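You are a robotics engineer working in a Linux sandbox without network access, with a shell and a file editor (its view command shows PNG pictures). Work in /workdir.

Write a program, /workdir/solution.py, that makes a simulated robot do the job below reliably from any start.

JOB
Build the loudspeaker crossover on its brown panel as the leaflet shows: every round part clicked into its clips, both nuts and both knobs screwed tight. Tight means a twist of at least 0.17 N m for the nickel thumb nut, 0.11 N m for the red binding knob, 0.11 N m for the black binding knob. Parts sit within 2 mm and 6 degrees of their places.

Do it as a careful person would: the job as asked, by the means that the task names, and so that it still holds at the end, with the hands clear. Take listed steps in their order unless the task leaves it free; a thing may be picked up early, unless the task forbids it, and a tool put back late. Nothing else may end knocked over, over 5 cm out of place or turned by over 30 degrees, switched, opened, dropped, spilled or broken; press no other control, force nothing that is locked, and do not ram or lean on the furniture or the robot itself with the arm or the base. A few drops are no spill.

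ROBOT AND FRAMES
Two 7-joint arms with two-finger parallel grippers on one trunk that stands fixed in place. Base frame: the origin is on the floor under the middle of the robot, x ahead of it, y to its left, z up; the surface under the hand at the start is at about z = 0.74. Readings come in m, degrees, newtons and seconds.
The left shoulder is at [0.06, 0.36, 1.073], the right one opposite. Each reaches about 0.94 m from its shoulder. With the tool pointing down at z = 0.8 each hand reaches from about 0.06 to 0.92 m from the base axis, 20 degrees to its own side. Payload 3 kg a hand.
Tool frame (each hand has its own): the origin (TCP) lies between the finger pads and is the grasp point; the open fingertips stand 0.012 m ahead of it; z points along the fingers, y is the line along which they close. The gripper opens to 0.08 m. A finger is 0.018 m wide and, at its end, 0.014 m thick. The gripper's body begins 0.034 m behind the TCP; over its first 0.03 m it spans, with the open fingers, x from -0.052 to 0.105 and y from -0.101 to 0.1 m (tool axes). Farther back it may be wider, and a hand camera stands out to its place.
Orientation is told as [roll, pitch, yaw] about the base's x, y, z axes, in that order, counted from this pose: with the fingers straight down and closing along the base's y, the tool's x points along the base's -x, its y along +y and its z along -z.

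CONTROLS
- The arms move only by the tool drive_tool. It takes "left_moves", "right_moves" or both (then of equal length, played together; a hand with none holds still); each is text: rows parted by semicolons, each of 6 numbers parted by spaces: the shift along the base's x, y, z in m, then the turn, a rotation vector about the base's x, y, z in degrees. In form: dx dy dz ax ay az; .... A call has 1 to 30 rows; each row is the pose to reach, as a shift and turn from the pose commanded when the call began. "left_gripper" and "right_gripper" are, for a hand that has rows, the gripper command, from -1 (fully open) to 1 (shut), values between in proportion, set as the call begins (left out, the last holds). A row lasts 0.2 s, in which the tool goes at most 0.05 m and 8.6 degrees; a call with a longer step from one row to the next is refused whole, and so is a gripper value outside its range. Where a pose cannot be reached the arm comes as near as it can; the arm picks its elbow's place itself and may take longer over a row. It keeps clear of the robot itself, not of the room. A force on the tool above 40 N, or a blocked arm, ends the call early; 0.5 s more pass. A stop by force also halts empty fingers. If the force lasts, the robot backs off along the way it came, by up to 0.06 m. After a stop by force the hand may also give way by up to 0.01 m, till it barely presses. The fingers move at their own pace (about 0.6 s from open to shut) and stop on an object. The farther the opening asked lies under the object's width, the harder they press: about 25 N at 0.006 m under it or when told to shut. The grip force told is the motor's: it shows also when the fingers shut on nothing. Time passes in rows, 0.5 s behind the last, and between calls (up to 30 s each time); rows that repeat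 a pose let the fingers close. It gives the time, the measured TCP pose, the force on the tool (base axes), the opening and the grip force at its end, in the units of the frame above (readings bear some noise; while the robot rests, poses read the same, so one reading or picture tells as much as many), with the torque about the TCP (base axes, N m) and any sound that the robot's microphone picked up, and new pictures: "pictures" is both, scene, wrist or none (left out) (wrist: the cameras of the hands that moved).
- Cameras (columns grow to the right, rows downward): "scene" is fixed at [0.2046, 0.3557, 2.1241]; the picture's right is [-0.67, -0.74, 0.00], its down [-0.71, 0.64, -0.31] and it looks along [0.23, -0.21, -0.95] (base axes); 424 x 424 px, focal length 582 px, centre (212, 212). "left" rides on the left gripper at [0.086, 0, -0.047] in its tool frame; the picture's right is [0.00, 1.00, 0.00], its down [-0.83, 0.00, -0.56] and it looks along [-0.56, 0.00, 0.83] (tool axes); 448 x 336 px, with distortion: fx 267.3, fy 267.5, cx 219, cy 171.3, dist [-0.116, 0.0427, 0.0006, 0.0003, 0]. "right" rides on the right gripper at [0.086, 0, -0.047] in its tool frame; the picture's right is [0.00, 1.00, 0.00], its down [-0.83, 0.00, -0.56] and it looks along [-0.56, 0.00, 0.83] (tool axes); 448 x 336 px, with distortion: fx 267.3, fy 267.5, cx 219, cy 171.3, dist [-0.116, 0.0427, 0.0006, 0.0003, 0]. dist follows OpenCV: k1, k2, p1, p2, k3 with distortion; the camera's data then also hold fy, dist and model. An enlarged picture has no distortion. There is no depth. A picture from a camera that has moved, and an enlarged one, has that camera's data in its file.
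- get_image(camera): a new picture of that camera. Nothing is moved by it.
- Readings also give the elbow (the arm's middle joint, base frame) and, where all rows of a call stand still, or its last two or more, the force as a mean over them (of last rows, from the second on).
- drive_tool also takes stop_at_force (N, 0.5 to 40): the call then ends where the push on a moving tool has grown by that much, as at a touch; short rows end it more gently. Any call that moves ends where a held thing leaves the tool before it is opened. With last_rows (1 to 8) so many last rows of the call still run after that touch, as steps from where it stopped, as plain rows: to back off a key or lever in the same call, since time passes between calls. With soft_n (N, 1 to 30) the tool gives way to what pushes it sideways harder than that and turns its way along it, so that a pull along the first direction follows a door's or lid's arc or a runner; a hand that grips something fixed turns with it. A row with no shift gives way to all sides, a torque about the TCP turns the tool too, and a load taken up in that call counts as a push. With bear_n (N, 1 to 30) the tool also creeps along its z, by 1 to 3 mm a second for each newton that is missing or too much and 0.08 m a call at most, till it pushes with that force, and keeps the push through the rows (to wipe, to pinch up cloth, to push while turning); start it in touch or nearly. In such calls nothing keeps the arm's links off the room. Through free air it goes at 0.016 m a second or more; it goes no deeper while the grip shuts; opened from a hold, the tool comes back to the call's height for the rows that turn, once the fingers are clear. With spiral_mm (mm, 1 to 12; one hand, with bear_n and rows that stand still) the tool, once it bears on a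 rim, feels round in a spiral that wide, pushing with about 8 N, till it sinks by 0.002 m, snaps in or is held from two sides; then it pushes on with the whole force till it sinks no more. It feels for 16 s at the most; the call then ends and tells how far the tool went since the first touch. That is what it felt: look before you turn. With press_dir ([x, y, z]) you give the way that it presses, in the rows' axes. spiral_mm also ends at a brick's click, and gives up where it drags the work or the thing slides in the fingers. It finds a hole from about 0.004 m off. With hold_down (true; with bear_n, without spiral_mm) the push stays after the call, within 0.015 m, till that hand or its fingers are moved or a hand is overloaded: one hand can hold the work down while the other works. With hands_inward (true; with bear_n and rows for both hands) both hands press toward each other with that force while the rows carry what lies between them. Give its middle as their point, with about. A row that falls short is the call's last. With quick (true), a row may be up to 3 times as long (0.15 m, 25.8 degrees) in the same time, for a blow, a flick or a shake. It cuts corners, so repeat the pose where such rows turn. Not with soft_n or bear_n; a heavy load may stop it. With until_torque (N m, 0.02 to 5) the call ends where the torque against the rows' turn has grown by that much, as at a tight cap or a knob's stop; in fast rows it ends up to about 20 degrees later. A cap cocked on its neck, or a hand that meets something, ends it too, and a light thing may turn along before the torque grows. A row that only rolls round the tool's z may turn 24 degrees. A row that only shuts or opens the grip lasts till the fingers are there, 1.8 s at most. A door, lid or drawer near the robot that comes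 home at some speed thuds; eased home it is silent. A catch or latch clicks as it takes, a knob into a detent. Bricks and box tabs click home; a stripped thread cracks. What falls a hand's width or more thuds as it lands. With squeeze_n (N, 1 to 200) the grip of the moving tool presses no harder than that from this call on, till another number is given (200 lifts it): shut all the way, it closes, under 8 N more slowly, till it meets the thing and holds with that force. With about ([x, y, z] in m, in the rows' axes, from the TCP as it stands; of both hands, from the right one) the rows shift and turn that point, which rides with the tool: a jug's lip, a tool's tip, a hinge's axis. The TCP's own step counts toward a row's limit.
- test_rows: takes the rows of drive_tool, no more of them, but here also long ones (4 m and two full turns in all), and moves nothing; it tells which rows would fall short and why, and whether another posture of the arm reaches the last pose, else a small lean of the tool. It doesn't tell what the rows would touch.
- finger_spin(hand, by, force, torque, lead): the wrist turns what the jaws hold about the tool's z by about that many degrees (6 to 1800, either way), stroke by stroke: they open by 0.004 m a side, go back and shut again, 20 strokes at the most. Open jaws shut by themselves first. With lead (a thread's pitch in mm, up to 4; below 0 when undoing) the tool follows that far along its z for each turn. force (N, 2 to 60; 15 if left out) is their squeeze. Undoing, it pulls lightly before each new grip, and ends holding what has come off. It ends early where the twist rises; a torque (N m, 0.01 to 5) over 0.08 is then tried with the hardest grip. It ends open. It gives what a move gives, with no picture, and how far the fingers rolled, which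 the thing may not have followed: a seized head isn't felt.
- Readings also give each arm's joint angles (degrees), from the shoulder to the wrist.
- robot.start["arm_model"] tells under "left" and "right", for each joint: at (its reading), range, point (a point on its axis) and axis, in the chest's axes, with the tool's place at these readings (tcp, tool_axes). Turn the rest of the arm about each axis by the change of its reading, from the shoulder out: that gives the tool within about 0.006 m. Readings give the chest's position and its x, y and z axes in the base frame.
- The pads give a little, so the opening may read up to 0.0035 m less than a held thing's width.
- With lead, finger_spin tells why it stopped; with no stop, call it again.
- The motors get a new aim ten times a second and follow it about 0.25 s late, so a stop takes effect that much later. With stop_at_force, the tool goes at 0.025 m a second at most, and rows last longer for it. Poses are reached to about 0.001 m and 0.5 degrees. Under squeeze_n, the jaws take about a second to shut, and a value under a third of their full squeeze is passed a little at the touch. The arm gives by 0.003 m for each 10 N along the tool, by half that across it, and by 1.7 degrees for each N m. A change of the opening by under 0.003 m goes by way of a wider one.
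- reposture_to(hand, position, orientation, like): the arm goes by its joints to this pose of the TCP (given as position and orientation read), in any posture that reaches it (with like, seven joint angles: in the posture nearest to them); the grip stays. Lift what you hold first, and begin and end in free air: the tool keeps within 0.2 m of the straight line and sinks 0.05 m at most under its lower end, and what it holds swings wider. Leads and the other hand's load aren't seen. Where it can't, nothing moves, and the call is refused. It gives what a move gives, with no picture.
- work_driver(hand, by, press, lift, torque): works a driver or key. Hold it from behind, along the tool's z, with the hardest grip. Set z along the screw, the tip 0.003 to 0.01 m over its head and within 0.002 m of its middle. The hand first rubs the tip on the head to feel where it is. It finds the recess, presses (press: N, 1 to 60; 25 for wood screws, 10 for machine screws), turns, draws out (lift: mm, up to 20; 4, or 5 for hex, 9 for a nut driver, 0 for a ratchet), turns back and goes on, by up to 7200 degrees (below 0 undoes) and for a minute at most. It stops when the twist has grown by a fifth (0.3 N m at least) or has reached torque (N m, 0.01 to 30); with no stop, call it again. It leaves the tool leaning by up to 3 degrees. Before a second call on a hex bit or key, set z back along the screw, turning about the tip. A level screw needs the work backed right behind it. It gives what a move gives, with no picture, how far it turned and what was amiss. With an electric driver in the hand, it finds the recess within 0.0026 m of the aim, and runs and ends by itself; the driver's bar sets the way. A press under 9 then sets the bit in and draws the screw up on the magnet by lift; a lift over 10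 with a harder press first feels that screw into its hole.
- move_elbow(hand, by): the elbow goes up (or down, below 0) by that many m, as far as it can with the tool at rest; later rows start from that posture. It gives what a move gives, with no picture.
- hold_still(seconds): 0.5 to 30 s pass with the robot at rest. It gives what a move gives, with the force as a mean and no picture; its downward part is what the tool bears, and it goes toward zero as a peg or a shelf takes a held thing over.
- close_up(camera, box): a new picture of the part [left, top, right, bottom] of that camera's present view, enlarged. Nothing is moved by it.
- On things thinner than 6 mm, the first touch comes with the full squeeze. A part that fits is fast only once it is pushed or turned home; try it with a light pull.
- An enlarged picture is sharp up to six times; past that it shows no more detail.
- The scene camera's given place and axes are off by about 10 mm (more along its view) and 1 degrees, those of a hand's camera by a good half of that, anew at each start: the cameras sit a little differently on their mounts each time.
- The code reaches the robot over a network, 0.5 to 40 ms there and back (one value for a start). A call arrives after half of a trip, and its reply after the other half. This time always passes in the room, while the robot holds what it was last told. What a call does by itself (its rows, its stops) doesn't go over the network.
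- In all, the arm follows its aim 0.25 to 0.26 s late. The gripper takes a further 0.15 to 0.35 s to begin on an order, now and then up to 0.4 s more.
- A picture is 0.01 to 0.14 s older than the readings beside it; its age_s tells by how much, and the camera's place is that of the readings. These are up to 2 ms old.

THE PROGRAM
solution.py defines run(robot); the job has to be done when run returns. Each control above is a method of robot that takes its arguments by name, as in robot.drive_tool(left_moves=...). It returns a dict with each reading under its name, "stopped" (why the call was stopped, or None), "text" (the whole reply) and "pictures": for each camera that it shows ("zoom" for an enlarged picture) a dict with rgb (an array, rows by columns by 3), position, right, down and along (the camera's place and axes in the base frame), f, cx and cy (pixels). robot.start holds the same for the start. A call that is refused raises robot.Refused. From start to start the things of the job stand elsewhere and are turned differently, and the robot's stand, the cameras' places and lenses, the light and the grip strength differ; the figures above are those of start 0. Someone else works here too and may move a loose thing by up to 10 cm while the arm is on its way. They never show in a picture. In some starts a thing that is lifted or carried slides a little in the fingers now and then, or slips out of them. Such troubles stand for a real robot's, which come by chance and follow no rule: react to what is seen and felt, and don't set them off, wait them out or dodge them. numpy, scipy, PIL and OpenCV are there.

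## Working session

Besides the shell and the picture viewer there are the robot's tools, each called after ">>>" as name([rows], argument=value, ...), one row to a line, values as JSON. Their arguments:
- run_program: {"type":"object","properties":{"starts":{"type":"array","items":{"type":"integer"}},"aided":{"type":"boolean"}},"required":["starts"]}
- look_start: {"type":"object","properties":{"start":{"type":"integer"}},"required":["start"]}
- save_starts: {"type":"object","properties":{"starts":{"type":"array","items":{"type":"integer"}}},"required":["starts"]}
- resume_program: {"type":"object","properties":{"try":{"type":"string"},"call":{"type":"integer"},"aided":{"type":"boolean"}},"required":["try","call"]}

Start 0 reads:
time_s: 0.0
left_position: [0.5086, 0.2942, 0.9908]
left_orientation: [0.0, 0.0, 0.0]
left_wrist_force: [-0.4, -0.2, -0.1]
left_torque: [-0.02, -0.02, 0.01]
left_grip_width: 0.0799
left_finger_force: 0.1
left_joint angles: [4.1, -9.8, 4.2, 142.6, 1.0, 47.2, 7.6]
left_elbow: [0.086, 0.3511, 1.4004]
right_position: [0.5883, -0.2497, 0.9991]
right_orientation: [0.0, 0.0, 0.0]
right_wrist_force: [0.9, 0.5, -0.3]
right_torque: [0.02, 0.01, -0.01]
right_grip_width: 0.08
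right_finger_force: 0.0
right_joint angles: [7.1, 3.5, 4.7, 125.5, -0.4, 51.0, 12.0]
right_elbow: [0.1594, -0.344, 1.3865]
chest position: [-0.0, 0.0002, 1.073]
chest axes: [[1.0, 0.0, 0.0], [0.0, 1.0, 0.0], [0.0, 0.0, 1.0]]
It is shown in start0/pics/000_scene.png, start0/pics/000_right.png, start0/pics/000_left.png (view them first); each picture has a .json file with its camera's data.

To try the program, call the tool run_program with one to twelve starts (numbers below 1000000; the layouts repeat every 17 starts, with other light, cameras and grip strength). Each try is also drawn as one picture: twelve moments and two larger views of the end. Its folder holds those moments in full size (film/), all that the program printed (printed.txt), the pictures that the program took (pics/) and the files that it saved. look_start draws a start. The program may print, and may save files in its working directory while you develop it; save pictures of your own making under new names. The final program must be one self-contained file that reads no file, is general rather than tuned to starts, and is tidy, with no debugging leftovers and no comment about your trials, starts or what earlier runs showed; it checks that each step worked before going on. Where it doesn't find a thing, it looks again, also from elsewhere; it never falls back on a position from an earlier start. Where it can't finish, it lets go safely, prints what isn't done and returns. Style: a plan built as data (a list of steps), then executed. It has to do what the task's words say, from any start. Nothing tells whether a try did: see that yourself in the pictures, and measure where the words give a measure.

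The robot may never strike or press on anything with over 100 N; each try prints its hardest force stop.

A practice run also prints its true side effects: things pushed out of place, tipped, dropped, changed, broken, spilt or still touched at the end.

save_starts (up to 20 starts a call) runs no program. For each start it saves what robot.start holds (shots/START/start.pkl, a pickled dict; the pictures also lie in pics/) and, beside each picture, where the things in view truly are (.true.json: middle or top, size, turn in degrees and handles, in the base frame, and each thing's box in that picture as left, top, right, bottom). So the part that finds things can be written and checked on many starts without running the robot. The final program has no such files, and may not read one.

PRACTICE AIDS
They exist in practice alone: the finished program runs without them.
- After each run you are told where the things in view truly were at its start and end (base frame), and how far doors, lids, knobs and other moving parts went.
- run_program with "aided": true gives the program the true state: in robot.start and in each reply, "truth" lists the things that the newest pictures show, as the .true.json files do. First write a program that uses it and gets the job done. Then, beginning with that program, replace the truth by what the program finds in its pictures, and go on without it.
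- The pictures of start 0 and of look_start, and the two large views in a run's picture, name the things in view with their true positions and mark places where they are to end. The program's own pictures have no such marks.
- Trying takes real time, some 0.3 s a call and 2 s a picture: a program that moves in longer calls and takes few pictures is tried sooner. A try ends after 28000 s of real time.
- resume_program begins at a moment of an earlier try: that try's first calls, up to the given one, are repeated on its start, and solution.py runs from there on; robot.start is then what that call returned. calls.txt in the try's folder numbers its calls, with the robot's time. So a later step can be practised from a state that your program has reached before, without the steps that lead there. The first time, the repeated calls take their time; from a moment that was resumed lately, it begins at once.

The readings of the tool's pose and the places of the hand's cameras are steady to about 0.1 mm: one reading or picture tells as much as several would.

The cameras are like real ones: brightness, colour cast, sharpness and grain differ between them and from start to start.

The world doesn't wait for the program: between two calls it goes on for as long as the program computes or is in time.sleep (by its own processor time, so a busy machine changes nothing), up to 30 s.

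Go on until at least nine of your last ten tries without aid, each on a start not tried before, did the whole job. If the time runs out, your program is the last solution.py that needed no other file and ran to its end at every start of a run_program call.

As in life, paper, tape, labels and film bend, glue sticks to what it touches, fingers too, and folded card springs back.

```bash
cd /workdir; ls -laR . | head -100; nproc; free -g; python3 -c "import sys, numpy, scipy, cv2, PIL; print(sys.version, numpy.__version__, scipy.__version__, cv2.__version__, PIL.__version__)"
```

```text
.:
total 16
drwxr-xr-x  4 agent agent 4096 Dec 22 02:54 .
drwxr-xr-x 22 root  root  4096 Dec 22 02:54 ..
drwxr-xr-x  2 agent agent 4096 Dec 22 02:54 pics
drwxr-xr-x  3 agent agent 4096 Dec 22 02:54 start0

./pics:
total 8
drwxr-xr-x 2 agent agent 4096 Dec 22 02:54 .
drwxr-xr-x 4 agent agent 4096 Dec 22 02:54 ..

./start0:
total 12
drwxr-xr-x 3 agent agent 4096 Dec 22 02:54 .
drwxr-xr-x 4 agent agent 4096 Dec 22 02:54 ..
drwxr-xr-x 2 agent agent 4096 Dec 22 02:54 pics

./start0/pics:
total 676
drwxr-xr-x 2 agent agent   4096 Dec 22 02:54 .
drwxr-xr-x 3 agent agent   4096 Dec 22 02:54 ..
-rw-r--r-- 1 agent agent    272 Jan  1  1970 000_left.json
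-rw-r--r-- 1 agent agent 204061 Jan  1  1970 000_left.png
-rw-r--r-- 1 agent agent    271 Jan  1  1970 000_right.json
-rw-r--r-- 1 agent agent 194491 Jan  1  1970 000_right.png
-rw-r--r-- 1 agent agent    199 Jan  1  1970 000_scene.json
-rw-r--r-- 1 agent agent 269204 Jan  1  1970 000_scene.png
2
               total        used        free      shared  buff/cache   available
Mem:               3           0           3           0           0           3
Swap:              0           0           0
3.13.15 (main, Aug  5 2026, 12:25:43) [GCC 15.3.0] 2.3.5 1.16.1 4.12.0 12.3.0
```

View /workdir/start0/pics/000_scene.png

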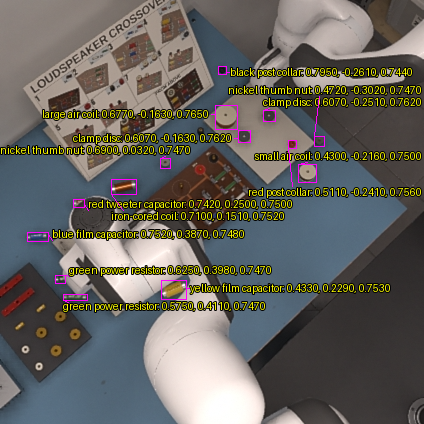

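View /workdir/start0/pics/000_right.png

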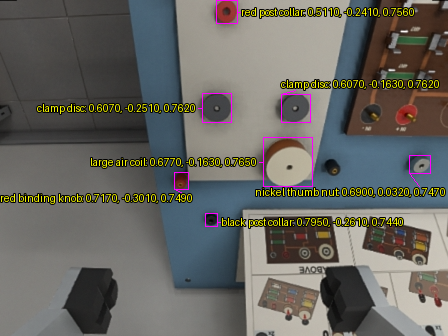

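View /workdir/start0/pics/000_left.png

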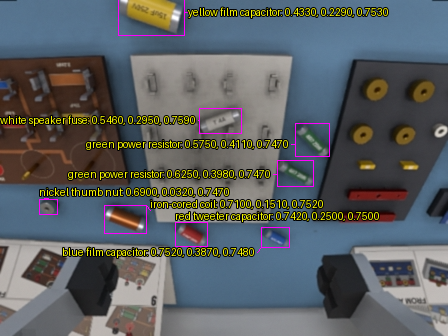

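>>> save_starts(starts=[0,1,2,3,4,5,6,7,8,9,10,11,12,13,14,15,16])

```text
shots/0: start.pkl, pics/000_scene.true.json, pics/000_right.true.json, pics/000_left.true.json
shots/1: start.pkl, pics/000_scene.true.json, pics/000_right.true.json, pics/000_left.true.json
shots/2: start.pkl, pics/000_scene.true.json, pics/000_right.true.json, pics/000_left.true.json
shots/3: start.pkl, pics/000_scene.true.json, pics/000_right.true.json, pics/000_left.true.json
shots/4: start.pkl, pics/000_scene.true.json, pics/000_right.true.json, pics/000_left.true.json
shots/5: start.pkl, pics/000_scene.true.json, pics/000_right.true.json, pics/000_left.true.json
shots/6: start.pkl, pics/000_scene.true.json, pics/000_right.true.json, pics/000_left.true.json
shots/7: start.pkl, pics/000_scene.true.json, pics/000_right.true.json, pics/000_left.true.json
shots/8: start.pkl, pics/000_scene.true.json, pics/000_right.true.json, pics/000_left.true.json
shots/9: start.pkl, pics/000_scene.true.json, pics/000_right.true.json, pics/000_left.true.json
shots/10: start.pkl, pics/000_scene.true.json, pics/000_right.true.json, pics/000_left.true.json
shots/11: start.pkl, pics/000_scene.true.json, pics/000_right.true.json, pics/000_left.true.json
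shots/12: start.pkl, pics/000_scene.true.json, pics/000_right.true.json, pics/000_left.true.json
shots/13: start.pkl, pics/000_scene.true.json, pics/000_right.true.json, pics/000_left.true.json
shots/14: start.pkl, pics/000_scene.true.json, pics/000_right.true.json, pics/000_left.true.json
shots/15: start.pkl, pics/000_scene.true.json, pics/000_right.true.json, pics/000_left.true.json
shots/16: start.pkl, pics/000_scene.true.json, pics/000_right.true.json, pics/000_left.true.json
```

```bash
cd /workdir; cat start0/pics/*.json; ls -R shots | head -40; ls pics | head
```

```text
{"position": [0.4222, 0.2933, 1.0388], "right": [0.0001, 1.0, 0.0011], "down": [0.8283, -0.0006, 0.5604], "along": [0.5604, 0.0008, -0.8283], "f": 267.3, "cx": 219.0, "cy": 171.3, "fy": 267.5, "dist": [-0.116, 0.0427, 0.0006, 0.0003, 0], "model": "radial", "age_s": 0.032}{"position": [0.5033, -0.2485, 1.0466], "right": [-0.0, 1.0, 0.0005], "down": [0.8284, -0.0003, 0.5602], "along": [0.5602, 0.0005, -0.8284], "f": 267.3, "cx": 219.0, "cy": 171.3, "fy": 267.5, "dist": [-0.116, 0.0427, 0.0006, 0.0003, 0], "model": "radial", "age_s": 0.037}{"position": [0.2046, 0.3557, 2.1241], "right": [-0.6691, -0.7432, 0.0], "down": [-0.7056, 0.6352, -0.3141], "along": [0.2335, -0.2102, -0.9494], "f": 582.5, "cx": 212.0, "cy": 212.0, "age_s": 0.054}shots:
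0
1
10
11
12
13
14
15
16
2
3
4
5
6
7
8
9

shots/0:
pics
start.pkl

shots/0/pics:
000_left.json
000_left.png
000_left.true.json
000_right.json
000_right.png
000_right.true.json
000_scene.json
000_scene.png
000_scene.true.json

shots/1:
pics
start.pkl

shots/1/pics:
000_left.json
```

```bash
cd /workdir; for c in scene right left; do echo $c; python3 -c "
import json
d=json.load(open('shots/0/pics/000_$c.true.json'))
for t in (d if isinstance(d,list) else d.items()): print(t)
"; done; python3 -c "
import pickle
d=pickle.load(open('shots/0/start.pkl','rb'))
for k,v in d.items():
    if k!='pictures': print(k, v)
for k,v in d['pictures'].items(): print(k,{a:(b if a!='rgb' else b.shape) for a,b in v.items()})
"
```

```text
scene
('time_s', 0.0)
('things', [{'name': 'large air coil', 'centre': [0.677, -0.163, 0.765], 'size': [0.056, 0.056, 0.026], 'yaw': -90.0, 'tilt': 0, 'foot_top_z': [0.752, 0.778], 'box': [215, 105, 237, 129]}, {'name': 'clamp disc', 'centre': [0.607, -0.163, 0.762], 'size': [0.032, 0.032, 0.005], 'yaw': -90.0, 'tilt': 0, 'foot_top_z': [0.76, 0.765], 'box': [238, 130, 250, 142]}, {'name': 'small air coil', 'centre': [0.43, -0.216, 0.75], 'size': [0.042, 0.042, 0.02], 'yaw': 150.0, 'tilt': 0, 'foot_top_z': [0.74, 0.76], 'box': [298, 164, 316, 182]}, {'name': 'clamp disc', 'centre': [0.607, -0.251, 0.762], 'size': [0.032, 0.032, 0.005], 'yaw': -90.0, 'tilt': 0, 'foot_top_z': [0.76, 0.765], 'box': [263, 110, 275, 121]}, {'name': 'red post collar', 'centre': [0.511, -0.241, 0.756], 'size': [0.02, 0.02, 0.008], 'yaw': 110.0, 'tilt': 0, 'foot_top_z': [0.752, 0.76], 'box': [288, 140, 296, 148]}, {'name': 'black post collar', 'centre': [0.795, -0.261, 0.744], 'size': [0.02, 0.02, 0.008], 'yaw': 165.0, 'tilt': 0, 'foot_top_z': [0.74, 0.748], 'box': [218, 66, 226,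 74]}, {'name': 'green power resistor', 'centre': [0.575, 0.411, 0.747], 'size': [0.052, 0.014, 0.014], 'yaw': 48.0, 'tilt': 0, 'foot_top_z': [0.74, 0.754], 'box': [63, 294, 87, 300]}, {'name': 'blue film capacitor', 'centre': [0.752, 0.387, 0.748], 'size': [0.046, 0.016, 0.016], 'yaw': -126.0, 'tilt': 0, 'foot_top_z': [0.74, 0.756], 'box': [27, 232, 48, 241]}, {'name': 'white speaker fuse', 'centre': [0.546, 0.295, 0.759], 'size': [0.046, 0.014, 0.014], 'yaw': 112.0, 'tilt': 23, 'foot_top_z': [0.75, 0.768]}, {'name': 'yellow film capacitor', 'centre': [0.433, 0.229, 0.753], 'size': [0.056, 0.026, 0.026], 'yaw': -109.0, 'tilt': 0, 'foot_top_z': [0.74, 0.765], 'box': [161, 280, 186, 299]}, {'name': 'red tweeter capacitor', 'centre': [0.742, 0.25, 0.75], 'size': [0.05, 0.02, 0.02], 'yaw': 49.0, 'tilt': 0, 'foot_top_z': [0.74, 0.76], 'box': [73, 199, 84, 207]}, {'name': 'green power resistor', 'centre': [0.625, 0.398, 0.747], 'size': [0.052, 0.014, 0.014], 'yaw': 60.0, 'tilt': 23, 'foot_top_z': [0.738, 0.756], 'box': [55, 275, 65, 283]}, {'name': 'iron-cored coil', 'centre': [0.71, 0.151, 0.752], 'size': [0.058, 0.024, 0.024], 'yaw': 62.0, 'tilt': 0, 'foot_top_z': [0.74, 0.764], 'box': [111, 179, 136, 194]}, {'name': 'nickel thumb nut', 'centre': [0.69, 0.032, 0.747], 'size': [0.024, 0.024, 0.015], 'yaw': 47.0, 'tilt': 0, 'foot_top_z': [0.74, 0.755], 'box': [160, 158, 170, 168]}, {'name': 'nickel thumb nut', 'centre': [0.472, -0.302, 0.747], 'size': [0.024, 0.024, 0.015], 'yaw': 122.0, 'tilt': 0, 'foot_top_z': [0.74, 0.755], 'box': [314, 136, 324, 146]}, {'name': 'red binding knob', 'centre': [0.717, -0.301, 0.749], 'size': [0.018, 0.018, 0.018], 'yaw': 82.0, 'tilt': 0, 'foot_top_z': [0.74, 0.758]}])
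right
('time_s', 0.0)
('things', [{'name': 'large air coil', 'centre': [0.677, -0.163, 0.765], 'size': [0.056, 0.056, 0.026], 'yaw': -90.0, 'tilt': 0, 'foot_top_z': [0.752, 0.778], 'box': [263, 137, 312, 186]}, {'name': 'clamp disc', 'centre': [0.607, -0.163, 0.762], 'size': [0.032, 0.032, 0.005], 'yaw': -90.0, 'tilt': 0, 'foot_top_z': [0.76, 0.765], 'box': [281, 94, 310, 122]}, {'name': 'small air coil', 'centre': [0.43, -0.216, 0.75], 'size': [0.042, 0.042, 0.02], 'yaw': 150.0, 'tilt': 0, 'foot_top_z': [0.74, 0.76]}, {'name': 'clamp disc', 'centre': [0.607, -0.251, 0.762], 'size': [0.032, 0.032, 0.005], 'yaw': -90.0, 'tilt': 0, 'foot_top_z': [0.76, 0.765], 'box': [202, 93, 231, 122]}, {'name': 'red post collar', 'centre': [0.511, -0.241, 0.756], 'size': [0.02, 0.02, 0.008], 'yaw': 110.0, 'tilt': 0, 'foot_top_z': [0.752, 0.76], 'box': [216, 0, 237, 23]}, {'name': 'black post collar', 'centre': [0.795, -0.261, 0.744], 'size': [0.02, 0.02, 0.008], 'yaw': 165.0, 'tilt': 0, 'foot_top_z': [0.74, 0.748], 'box': [205, 213, 217, 226]}, {'name': 'green power resistor', 'centre': [0.575, 0.411, 0.747], 'size': [0.052, 0.014, 0.014], 'yaw': 48.0, 'tilt': 0, 'foot_top_z': [0.74, 0.754]}, {'name': 'blue film capacitor', 'centre': [0.752, 0.387, 0.748], 'size': [0.046, 0.016, 0.016], 'yaw': -126.0, 'tilt': 0, 'foot_top_z': [0.74, 0.756]}, {'name': 'white speaker fuse', 'centre': [0.546, 0.295, 0.759], 'size': [0.046, 0.014, 0.014], 'yaw': 112.0, 'tilt': 23, 'foot_top_z': [0.75, 0.768]}, {'name': 'yellow film capacitor', 'centre': [0.433, 0.229, 0.753], 'size': [0.056, 0.026, 0.026], 'yaw': -109.0, 'tilt': 0, 'foot_top_z': [0.74, 0.765]}, {'name': 'red tweeter capacitor', 'centre': [0.742, 0.25, 0.75], 'size': [0.05, 0.02, 0.02], 'yaw': 49.0, 'tilt': 0, 'foot_top_z': [0.74, 0.76]}, {'name':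 'green power resistor', 'centre': [0.625, 0.398, 0.747], 'size': [0.052, 0.014, 0.014], 'yaw': 60.0, 'tilt': 23, 'foot_top_z': [0.738, 0.756]}, {'name': 'iron-cored coil', 'centre': [0.71, 0.151, 0.752], 'size': [0.058, 0.024, 0.024], 'yaw': 62.0, 'tilt': 0, 'foot_top_z': [0.74, 0.764]}, {'name': 'nickel thumb nut', 'centre': [0.69, 0.032, 0.747], 'size': [0.024, 0.024, 0.015], 'yaw': 47.0, 'tilt': 0, 'foot_top_z': [0.74, 0.755], 'box': [409, 155, 430, 173]}, {'name': 'nickel thumb nut', 'centre': [0.472, -0.302, 0.747], 'size': [0.024, 0.024, 0.015], 'yaw': 122.0, 'tilt': 0, 'foot_top_z': [0.74, 0.755]}, {'name': 'red binding knob', 'centre': [0.717, -0.301, 0.749], 'size': [0.018, 0.018, 0.018], 'yaw': 82.0, 'tilt': 0, 'foot_top_z': [0.74, 0.758], 'box': [174, 172, 188, 189]}])
left
('time_s', 0.0)
('things', [{'name': 'large air coil', 'centre': [0.677, -0.163, 0.765], 'size': [0.056, 0.056, 0.026], 'yaw': -90.0, 'tilt': 0, 'foot_top_z': [0.752, 0.778]}, {'name': 'clamp disc', 'centre': [0.607, -0.163, 0.762], 'size': [0.032, 0.032, 0.005], 'yaw': -90.0, 'tilt': 0, 'foot_top_z': [0.76, 0.765]}, {'name': 'small air coil', 'centre': [0.43, -0.216, 0.75], 'size': [0.042, 0.042, 0.02], 'yaw': 150.0, 'tilt': 0, 'foot_top_z': [0.74, 0.76]}, {'name': 'clamp disc', 'centre': [0.607, -0.251, 0.762], 'size': [0.032, 0.032, 0.005], 'yaw': -90.0, 'tilt': 0, 'foot_top_z': [0.76, 0.765]}, {'name': 'red post collar', 'centre': [0.511, -0.241, 0.756], 'size': [0.02, 0.02, 0.008], 'yaw': 110.0, 'tilt': 0, 'foot_top_z': [0.752, 0.76]}, {'name': 'black post collar', 'centre': [0.795, -0.261, 0.744], 'size': [0.02, 0.02, 0.008], 'yaw': 165.0, 'tilt': 0, 'foot_top_z': [0.74, 0.748]}, {'name': 'green power resistor', 'centre': [0.575, 0.411, 0.747], 'size': [0.052, 0.014, 0.014], 'yaw': 48.0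, 'tilt': 0, 'foot_top_z': [0.74, 0.754], 'box': [295, 123, 329, 156]}, {'name': 'blue film capacitor', 'centre': [0.752, 0.387, 0.748], 'size': [0.046, 0.016, 0.016], 'yaw': -126.0, 'tilt': 0, 'foot_top_z': [0.74, 0.756], 'box': [261, 227, 289, 247]}, {'name': 'white speaker fuse', 'centre': [0.546, 0.295, 0.759], 'size': [0.046, 0.014, 0.014], 'yaw': 112.0, 'tilt': 23, 'foot_top_z': [0.75, 0.768], 'box': [199, 108, 241, 133]}, {'name': 'yellow film capacitor', 'centre': [0.433, 0.229, 0.753], 'size': [0.056, 0.026, 0.026], 'yaw': -109.0, 'tilt': 0, 'foot_top_z': [0.74, 0.765], 'box': [118, -6, 184, 35]}, {'name': 'red tweeter capacitor', 'centre': [0.742, 0.25, 0.75], 'size': [0.05, 0.02, 0.02], 'yaw': 49.0, 'tilt': 0, 'foot_top_z': [0.74, 0.76], 'box': [175, 222, 207, 246]}, {'name': 'green power resistor', 'centre': [0.625, 0.398, 0.747], 'size': [0.052, 0.014, 0.014], 'yaw': 60.0, 'tilt': 23, 'foot_top_z': [0.738, 0.756], 'box': [277, 160, 313, 186]}, {'name': 'iron-cored coil', 'centre': [0.71, 0.151, 0.752], 'size': [0.058, 0.024, 0.024], 'yaw': 62.0, 'tilt': 0, 'foot_top_z': [0.74, 0.764], 'box': [104, 205, 146, 233]}, {'name': 'nickel thumb nut', 'centre': [0.69, 0.032, 0.747], 'size': [0.024, 0.024, 0.015], 'yaw': 47.0, 'tilt': 0, 'foot_top_z': [0.74, 0.755], 'box': [39, 199, 57, 214]}, {'name': 'nickel thumb nut', 'centre': [0.472, -0.302, 0.747], 'size': [0.024, 0.024, 0.015], 'yaw': 122.0, 'tilt': 0, 'foot_top_z': [0.74, 0.755]}, {'name': 'red binding knob', 'centre': [0.717, -0.301, 0.749], 'size': [0.018, 0.018, 0.018], 'yaw': 82.0, 'tilt': 0, 'foot_top_z': [0.74, 0.758]}])
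stopped None
text time_s: 0.0
left_position: [0.5086, 0.2942, 0.9908]
left_orientation: [0.0, 0.0, 0.0]
left_wrist_force: [-0.4, -0.2, -0.1]
left_torque: [-0.02, -0.02, 0.01]
left_grip_width: 0.0799
left_finger_force: 0.1
left_joint angles: [4.1, -9.8, 4.2, 142.6, 1.0, 47.2, 7.6]
left_elbow: [0.086, 0.3511, 1.4004]
right_position: [0.5883, -0.2497, 0.9991]
right_orientation: [0.0, 0.0, 0.0]
right_wrist_force: [0.9, 0.5, -0.3]
right_torque: [0.02, 0.01, -0.01]
right_grip_width: 0.08
right_finger_force: 0.0
right_joint angles: [7.1, 3.5, 4.7, 125.5, -0.4, 51.0, 12.0]
right_elbow: [0.1594, -0.344, 1.3865]
chest position: [-0.0, 0.0002, 1.073]
chest axes: [[1.0, 0.0, 0.0], [0.0, 1.0, 0.0], [0.0, 0.0, 1.0]]
time_s 0.0
left_position [0.5086, 0.2942, 0.9908]
left_orientation [0.0, 0.0, 0.0]
left_wrist_force [-0.4, -0.2, -0.1]
left_torque [-0.02, -0.02, 0.01]
left_grip_width 0.0799
left_finger_force 0.1
left_joint angles [4.1, -9.8, 4.2, 142.6, 1.0, 47.2, 7.6]
left_elbow [0.086, 0.3511, 1.4004]
right_position [0.5883, -0.2497, 0.9991]
right_orientation [0.0, 0.0, 0.0]
right_wrist_force [0.9, 0.5, -0.3]
right_torque [0.02, 0.01, -0.01]
right_grip_width 0.08
right_finger_force 0.0
right_joint angles [7.1, 3.5, 4.7, 125.5, -0.4, 51.0, 12.0]
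right_elbow [0.1594, -0.344, 1.3865]
chest position [-0.0, 0.0002, 1.073]
chest axes [[1.0, 0.0, 0.0], [0.0, 1.0, 0.0], [0.0, 0.0, 1.0]]
arm_model {'left': {'at': [4.1, -9.76, 4.23, 142.57, 0.98, 47.16, 7.61], 'range': [[-164.0, 164.0], [-99.0, 99.0], [-164.0, 164.0], [6.0, 174.0], [-164.0, 164.0], [-33.0, 179.0], [-209.0, 119.0]], 'point': [[0.06, 0.36, 0.0], [0.06, 0.36, 0.0], [0.0066, 0.3638, 0.3114], [0.087, 0.352, 0.3254], [0.4215, 0.3059, 0.1248], [0.4215, 0.3059, 0.1248], [0.5088, 0.2942, 0.0178]], 'axis': [[0.0, 0.0, -1.0], [0.0715, 0.9974, 0.0], [0.1691, -0.0121, -0.9855], [0.1439, 0.9895, 0.0125], [-0.7269, 0.0971, 0.6799], [0.1324, 0.9912, 0.0], [-0.0001, 0.0, 1.0]], 'slides': [False, False, False, False, False, False, False], 'tcp': [0.5088, 0.2942, -0.0822], 'tool_axes': [[-1.0, 0.0, -0.0001], [0.0, 1.0, 0.0], [0.0001, 0.0, -1.0]]}, 'right': {'at': [7.12, 3.49, 4.7, 125.49, -0.37, 51.04, 12.04], 'range': [[-164.0, 164.0], [-99.0, 99.0], [-164.0, 164.0], [6.0, 174.0], [-164.0, 164.0], [-33.0, 179.0], [-209.0, 119.0]], 'point': [[0.06, -0.36, 0.0], [0.06, -0.36, 0.0], [0.0791, -0.3576, 0.3154], [0.1597, -0.3407, 0.3104], [0.5025, -0.2681, 0.1331], [0.5025, -0.2681, 0.1331], [0.5886, -0.2498, 0.026]], 'axis': [[0.0, 0.0, 1.0], [-0.1239, 0.9923, 0.0], [0.0604, 0.0075, 0.9981], [-0.2047, 0.9788, 0.005], [0.7604, 0.1623, -0.6289], [-0.2087, 0.978, 0.0], [-0.0001, 0.0, -1.0]], 'slides': [False, False, False, False, False, False, False], 'tcp': [0.5886, -0.2498, -0.074], 'tool_axes': [[-1.0, -0.0001, 0.0001], [-0.0001, 1.0, 0.0], [-0.0001, 0.0, -1.0]]}}
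scene {'position': array([0.2046, 0.3557, 2.1241]), 'right': array([-0.6691, -0.7432,  0.    ]), 'down': array([-0.7056,  0.6352, -0.3141]), 'along': array([ 0.2335, -0.2102, -0.9494]), 'f': 582.5, 'cx': 212.0, 'cy': 212.0, 'age_s': 0.054, 'rgb': (424, 424, 3)}
right {'position': array([ 0.5033, -0.2485,  1.0466]), 'right': array([-0.e+00,  1.e+00,  5.e-04]), 'down': array([ 8.284e-01, -3.000e-04,  5.602e-01]), 'along': array([ 5.602e-01,  5.000e-04, -8.284e-01]), 'f': 267.3, 'cx': 219.0, 'cy': 171.3, 'fy': 267.5, 'dist': array([-0.116 ,  0.0427,  0.0006,  0.0003,  0.    ]), 'model': 'radial', 'age_s': 0.037, 'rgb': (336, 448, 3)}
left {'position': array([0.4222, 0.2933, 1.0388]), 'right': array([1.0e-04, 1.0e+00, 1.1e-03]), 'down': array([ 8.283e-01, -6.000e-04,  5.604e-01]), 'along': array([ 5.604e-01,  8.000e-04, -8.283e-01]), 'f': 267.3, 'cx': 219.0, 'cy': 171.3, 'fy': 267.5, 'dist': array([-0.116 ,  0.0427,  0.0006,  0.0003,  0.    ]), 'model': 'radial', 'age_s': 0.032, 'rgb': (336, 448, 3)}
```

```bash
cd /workdir; mkdir -p v; python3 -c "
import cv2, numpy as np
for g,idx in enumerate([range(0,6),range(6,12),range(12,17)]):
    ims=[cv2.resize(cv2.imread(f'shots/{i}/pics/000_scene.png'),None,fx=1.5,fy=1.5,interpolation=cv2.INTER_CUBIC) for i in idx]
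    while len(ims)<6: ims.append(np.zeros_like(ims[0]))
    cv2.imwrite(f'v/sc{g}.png',np.vstack([np.hstack(ims[:3]),np.hstack(ims[3:])]))
"
```

```text
(no output)
```

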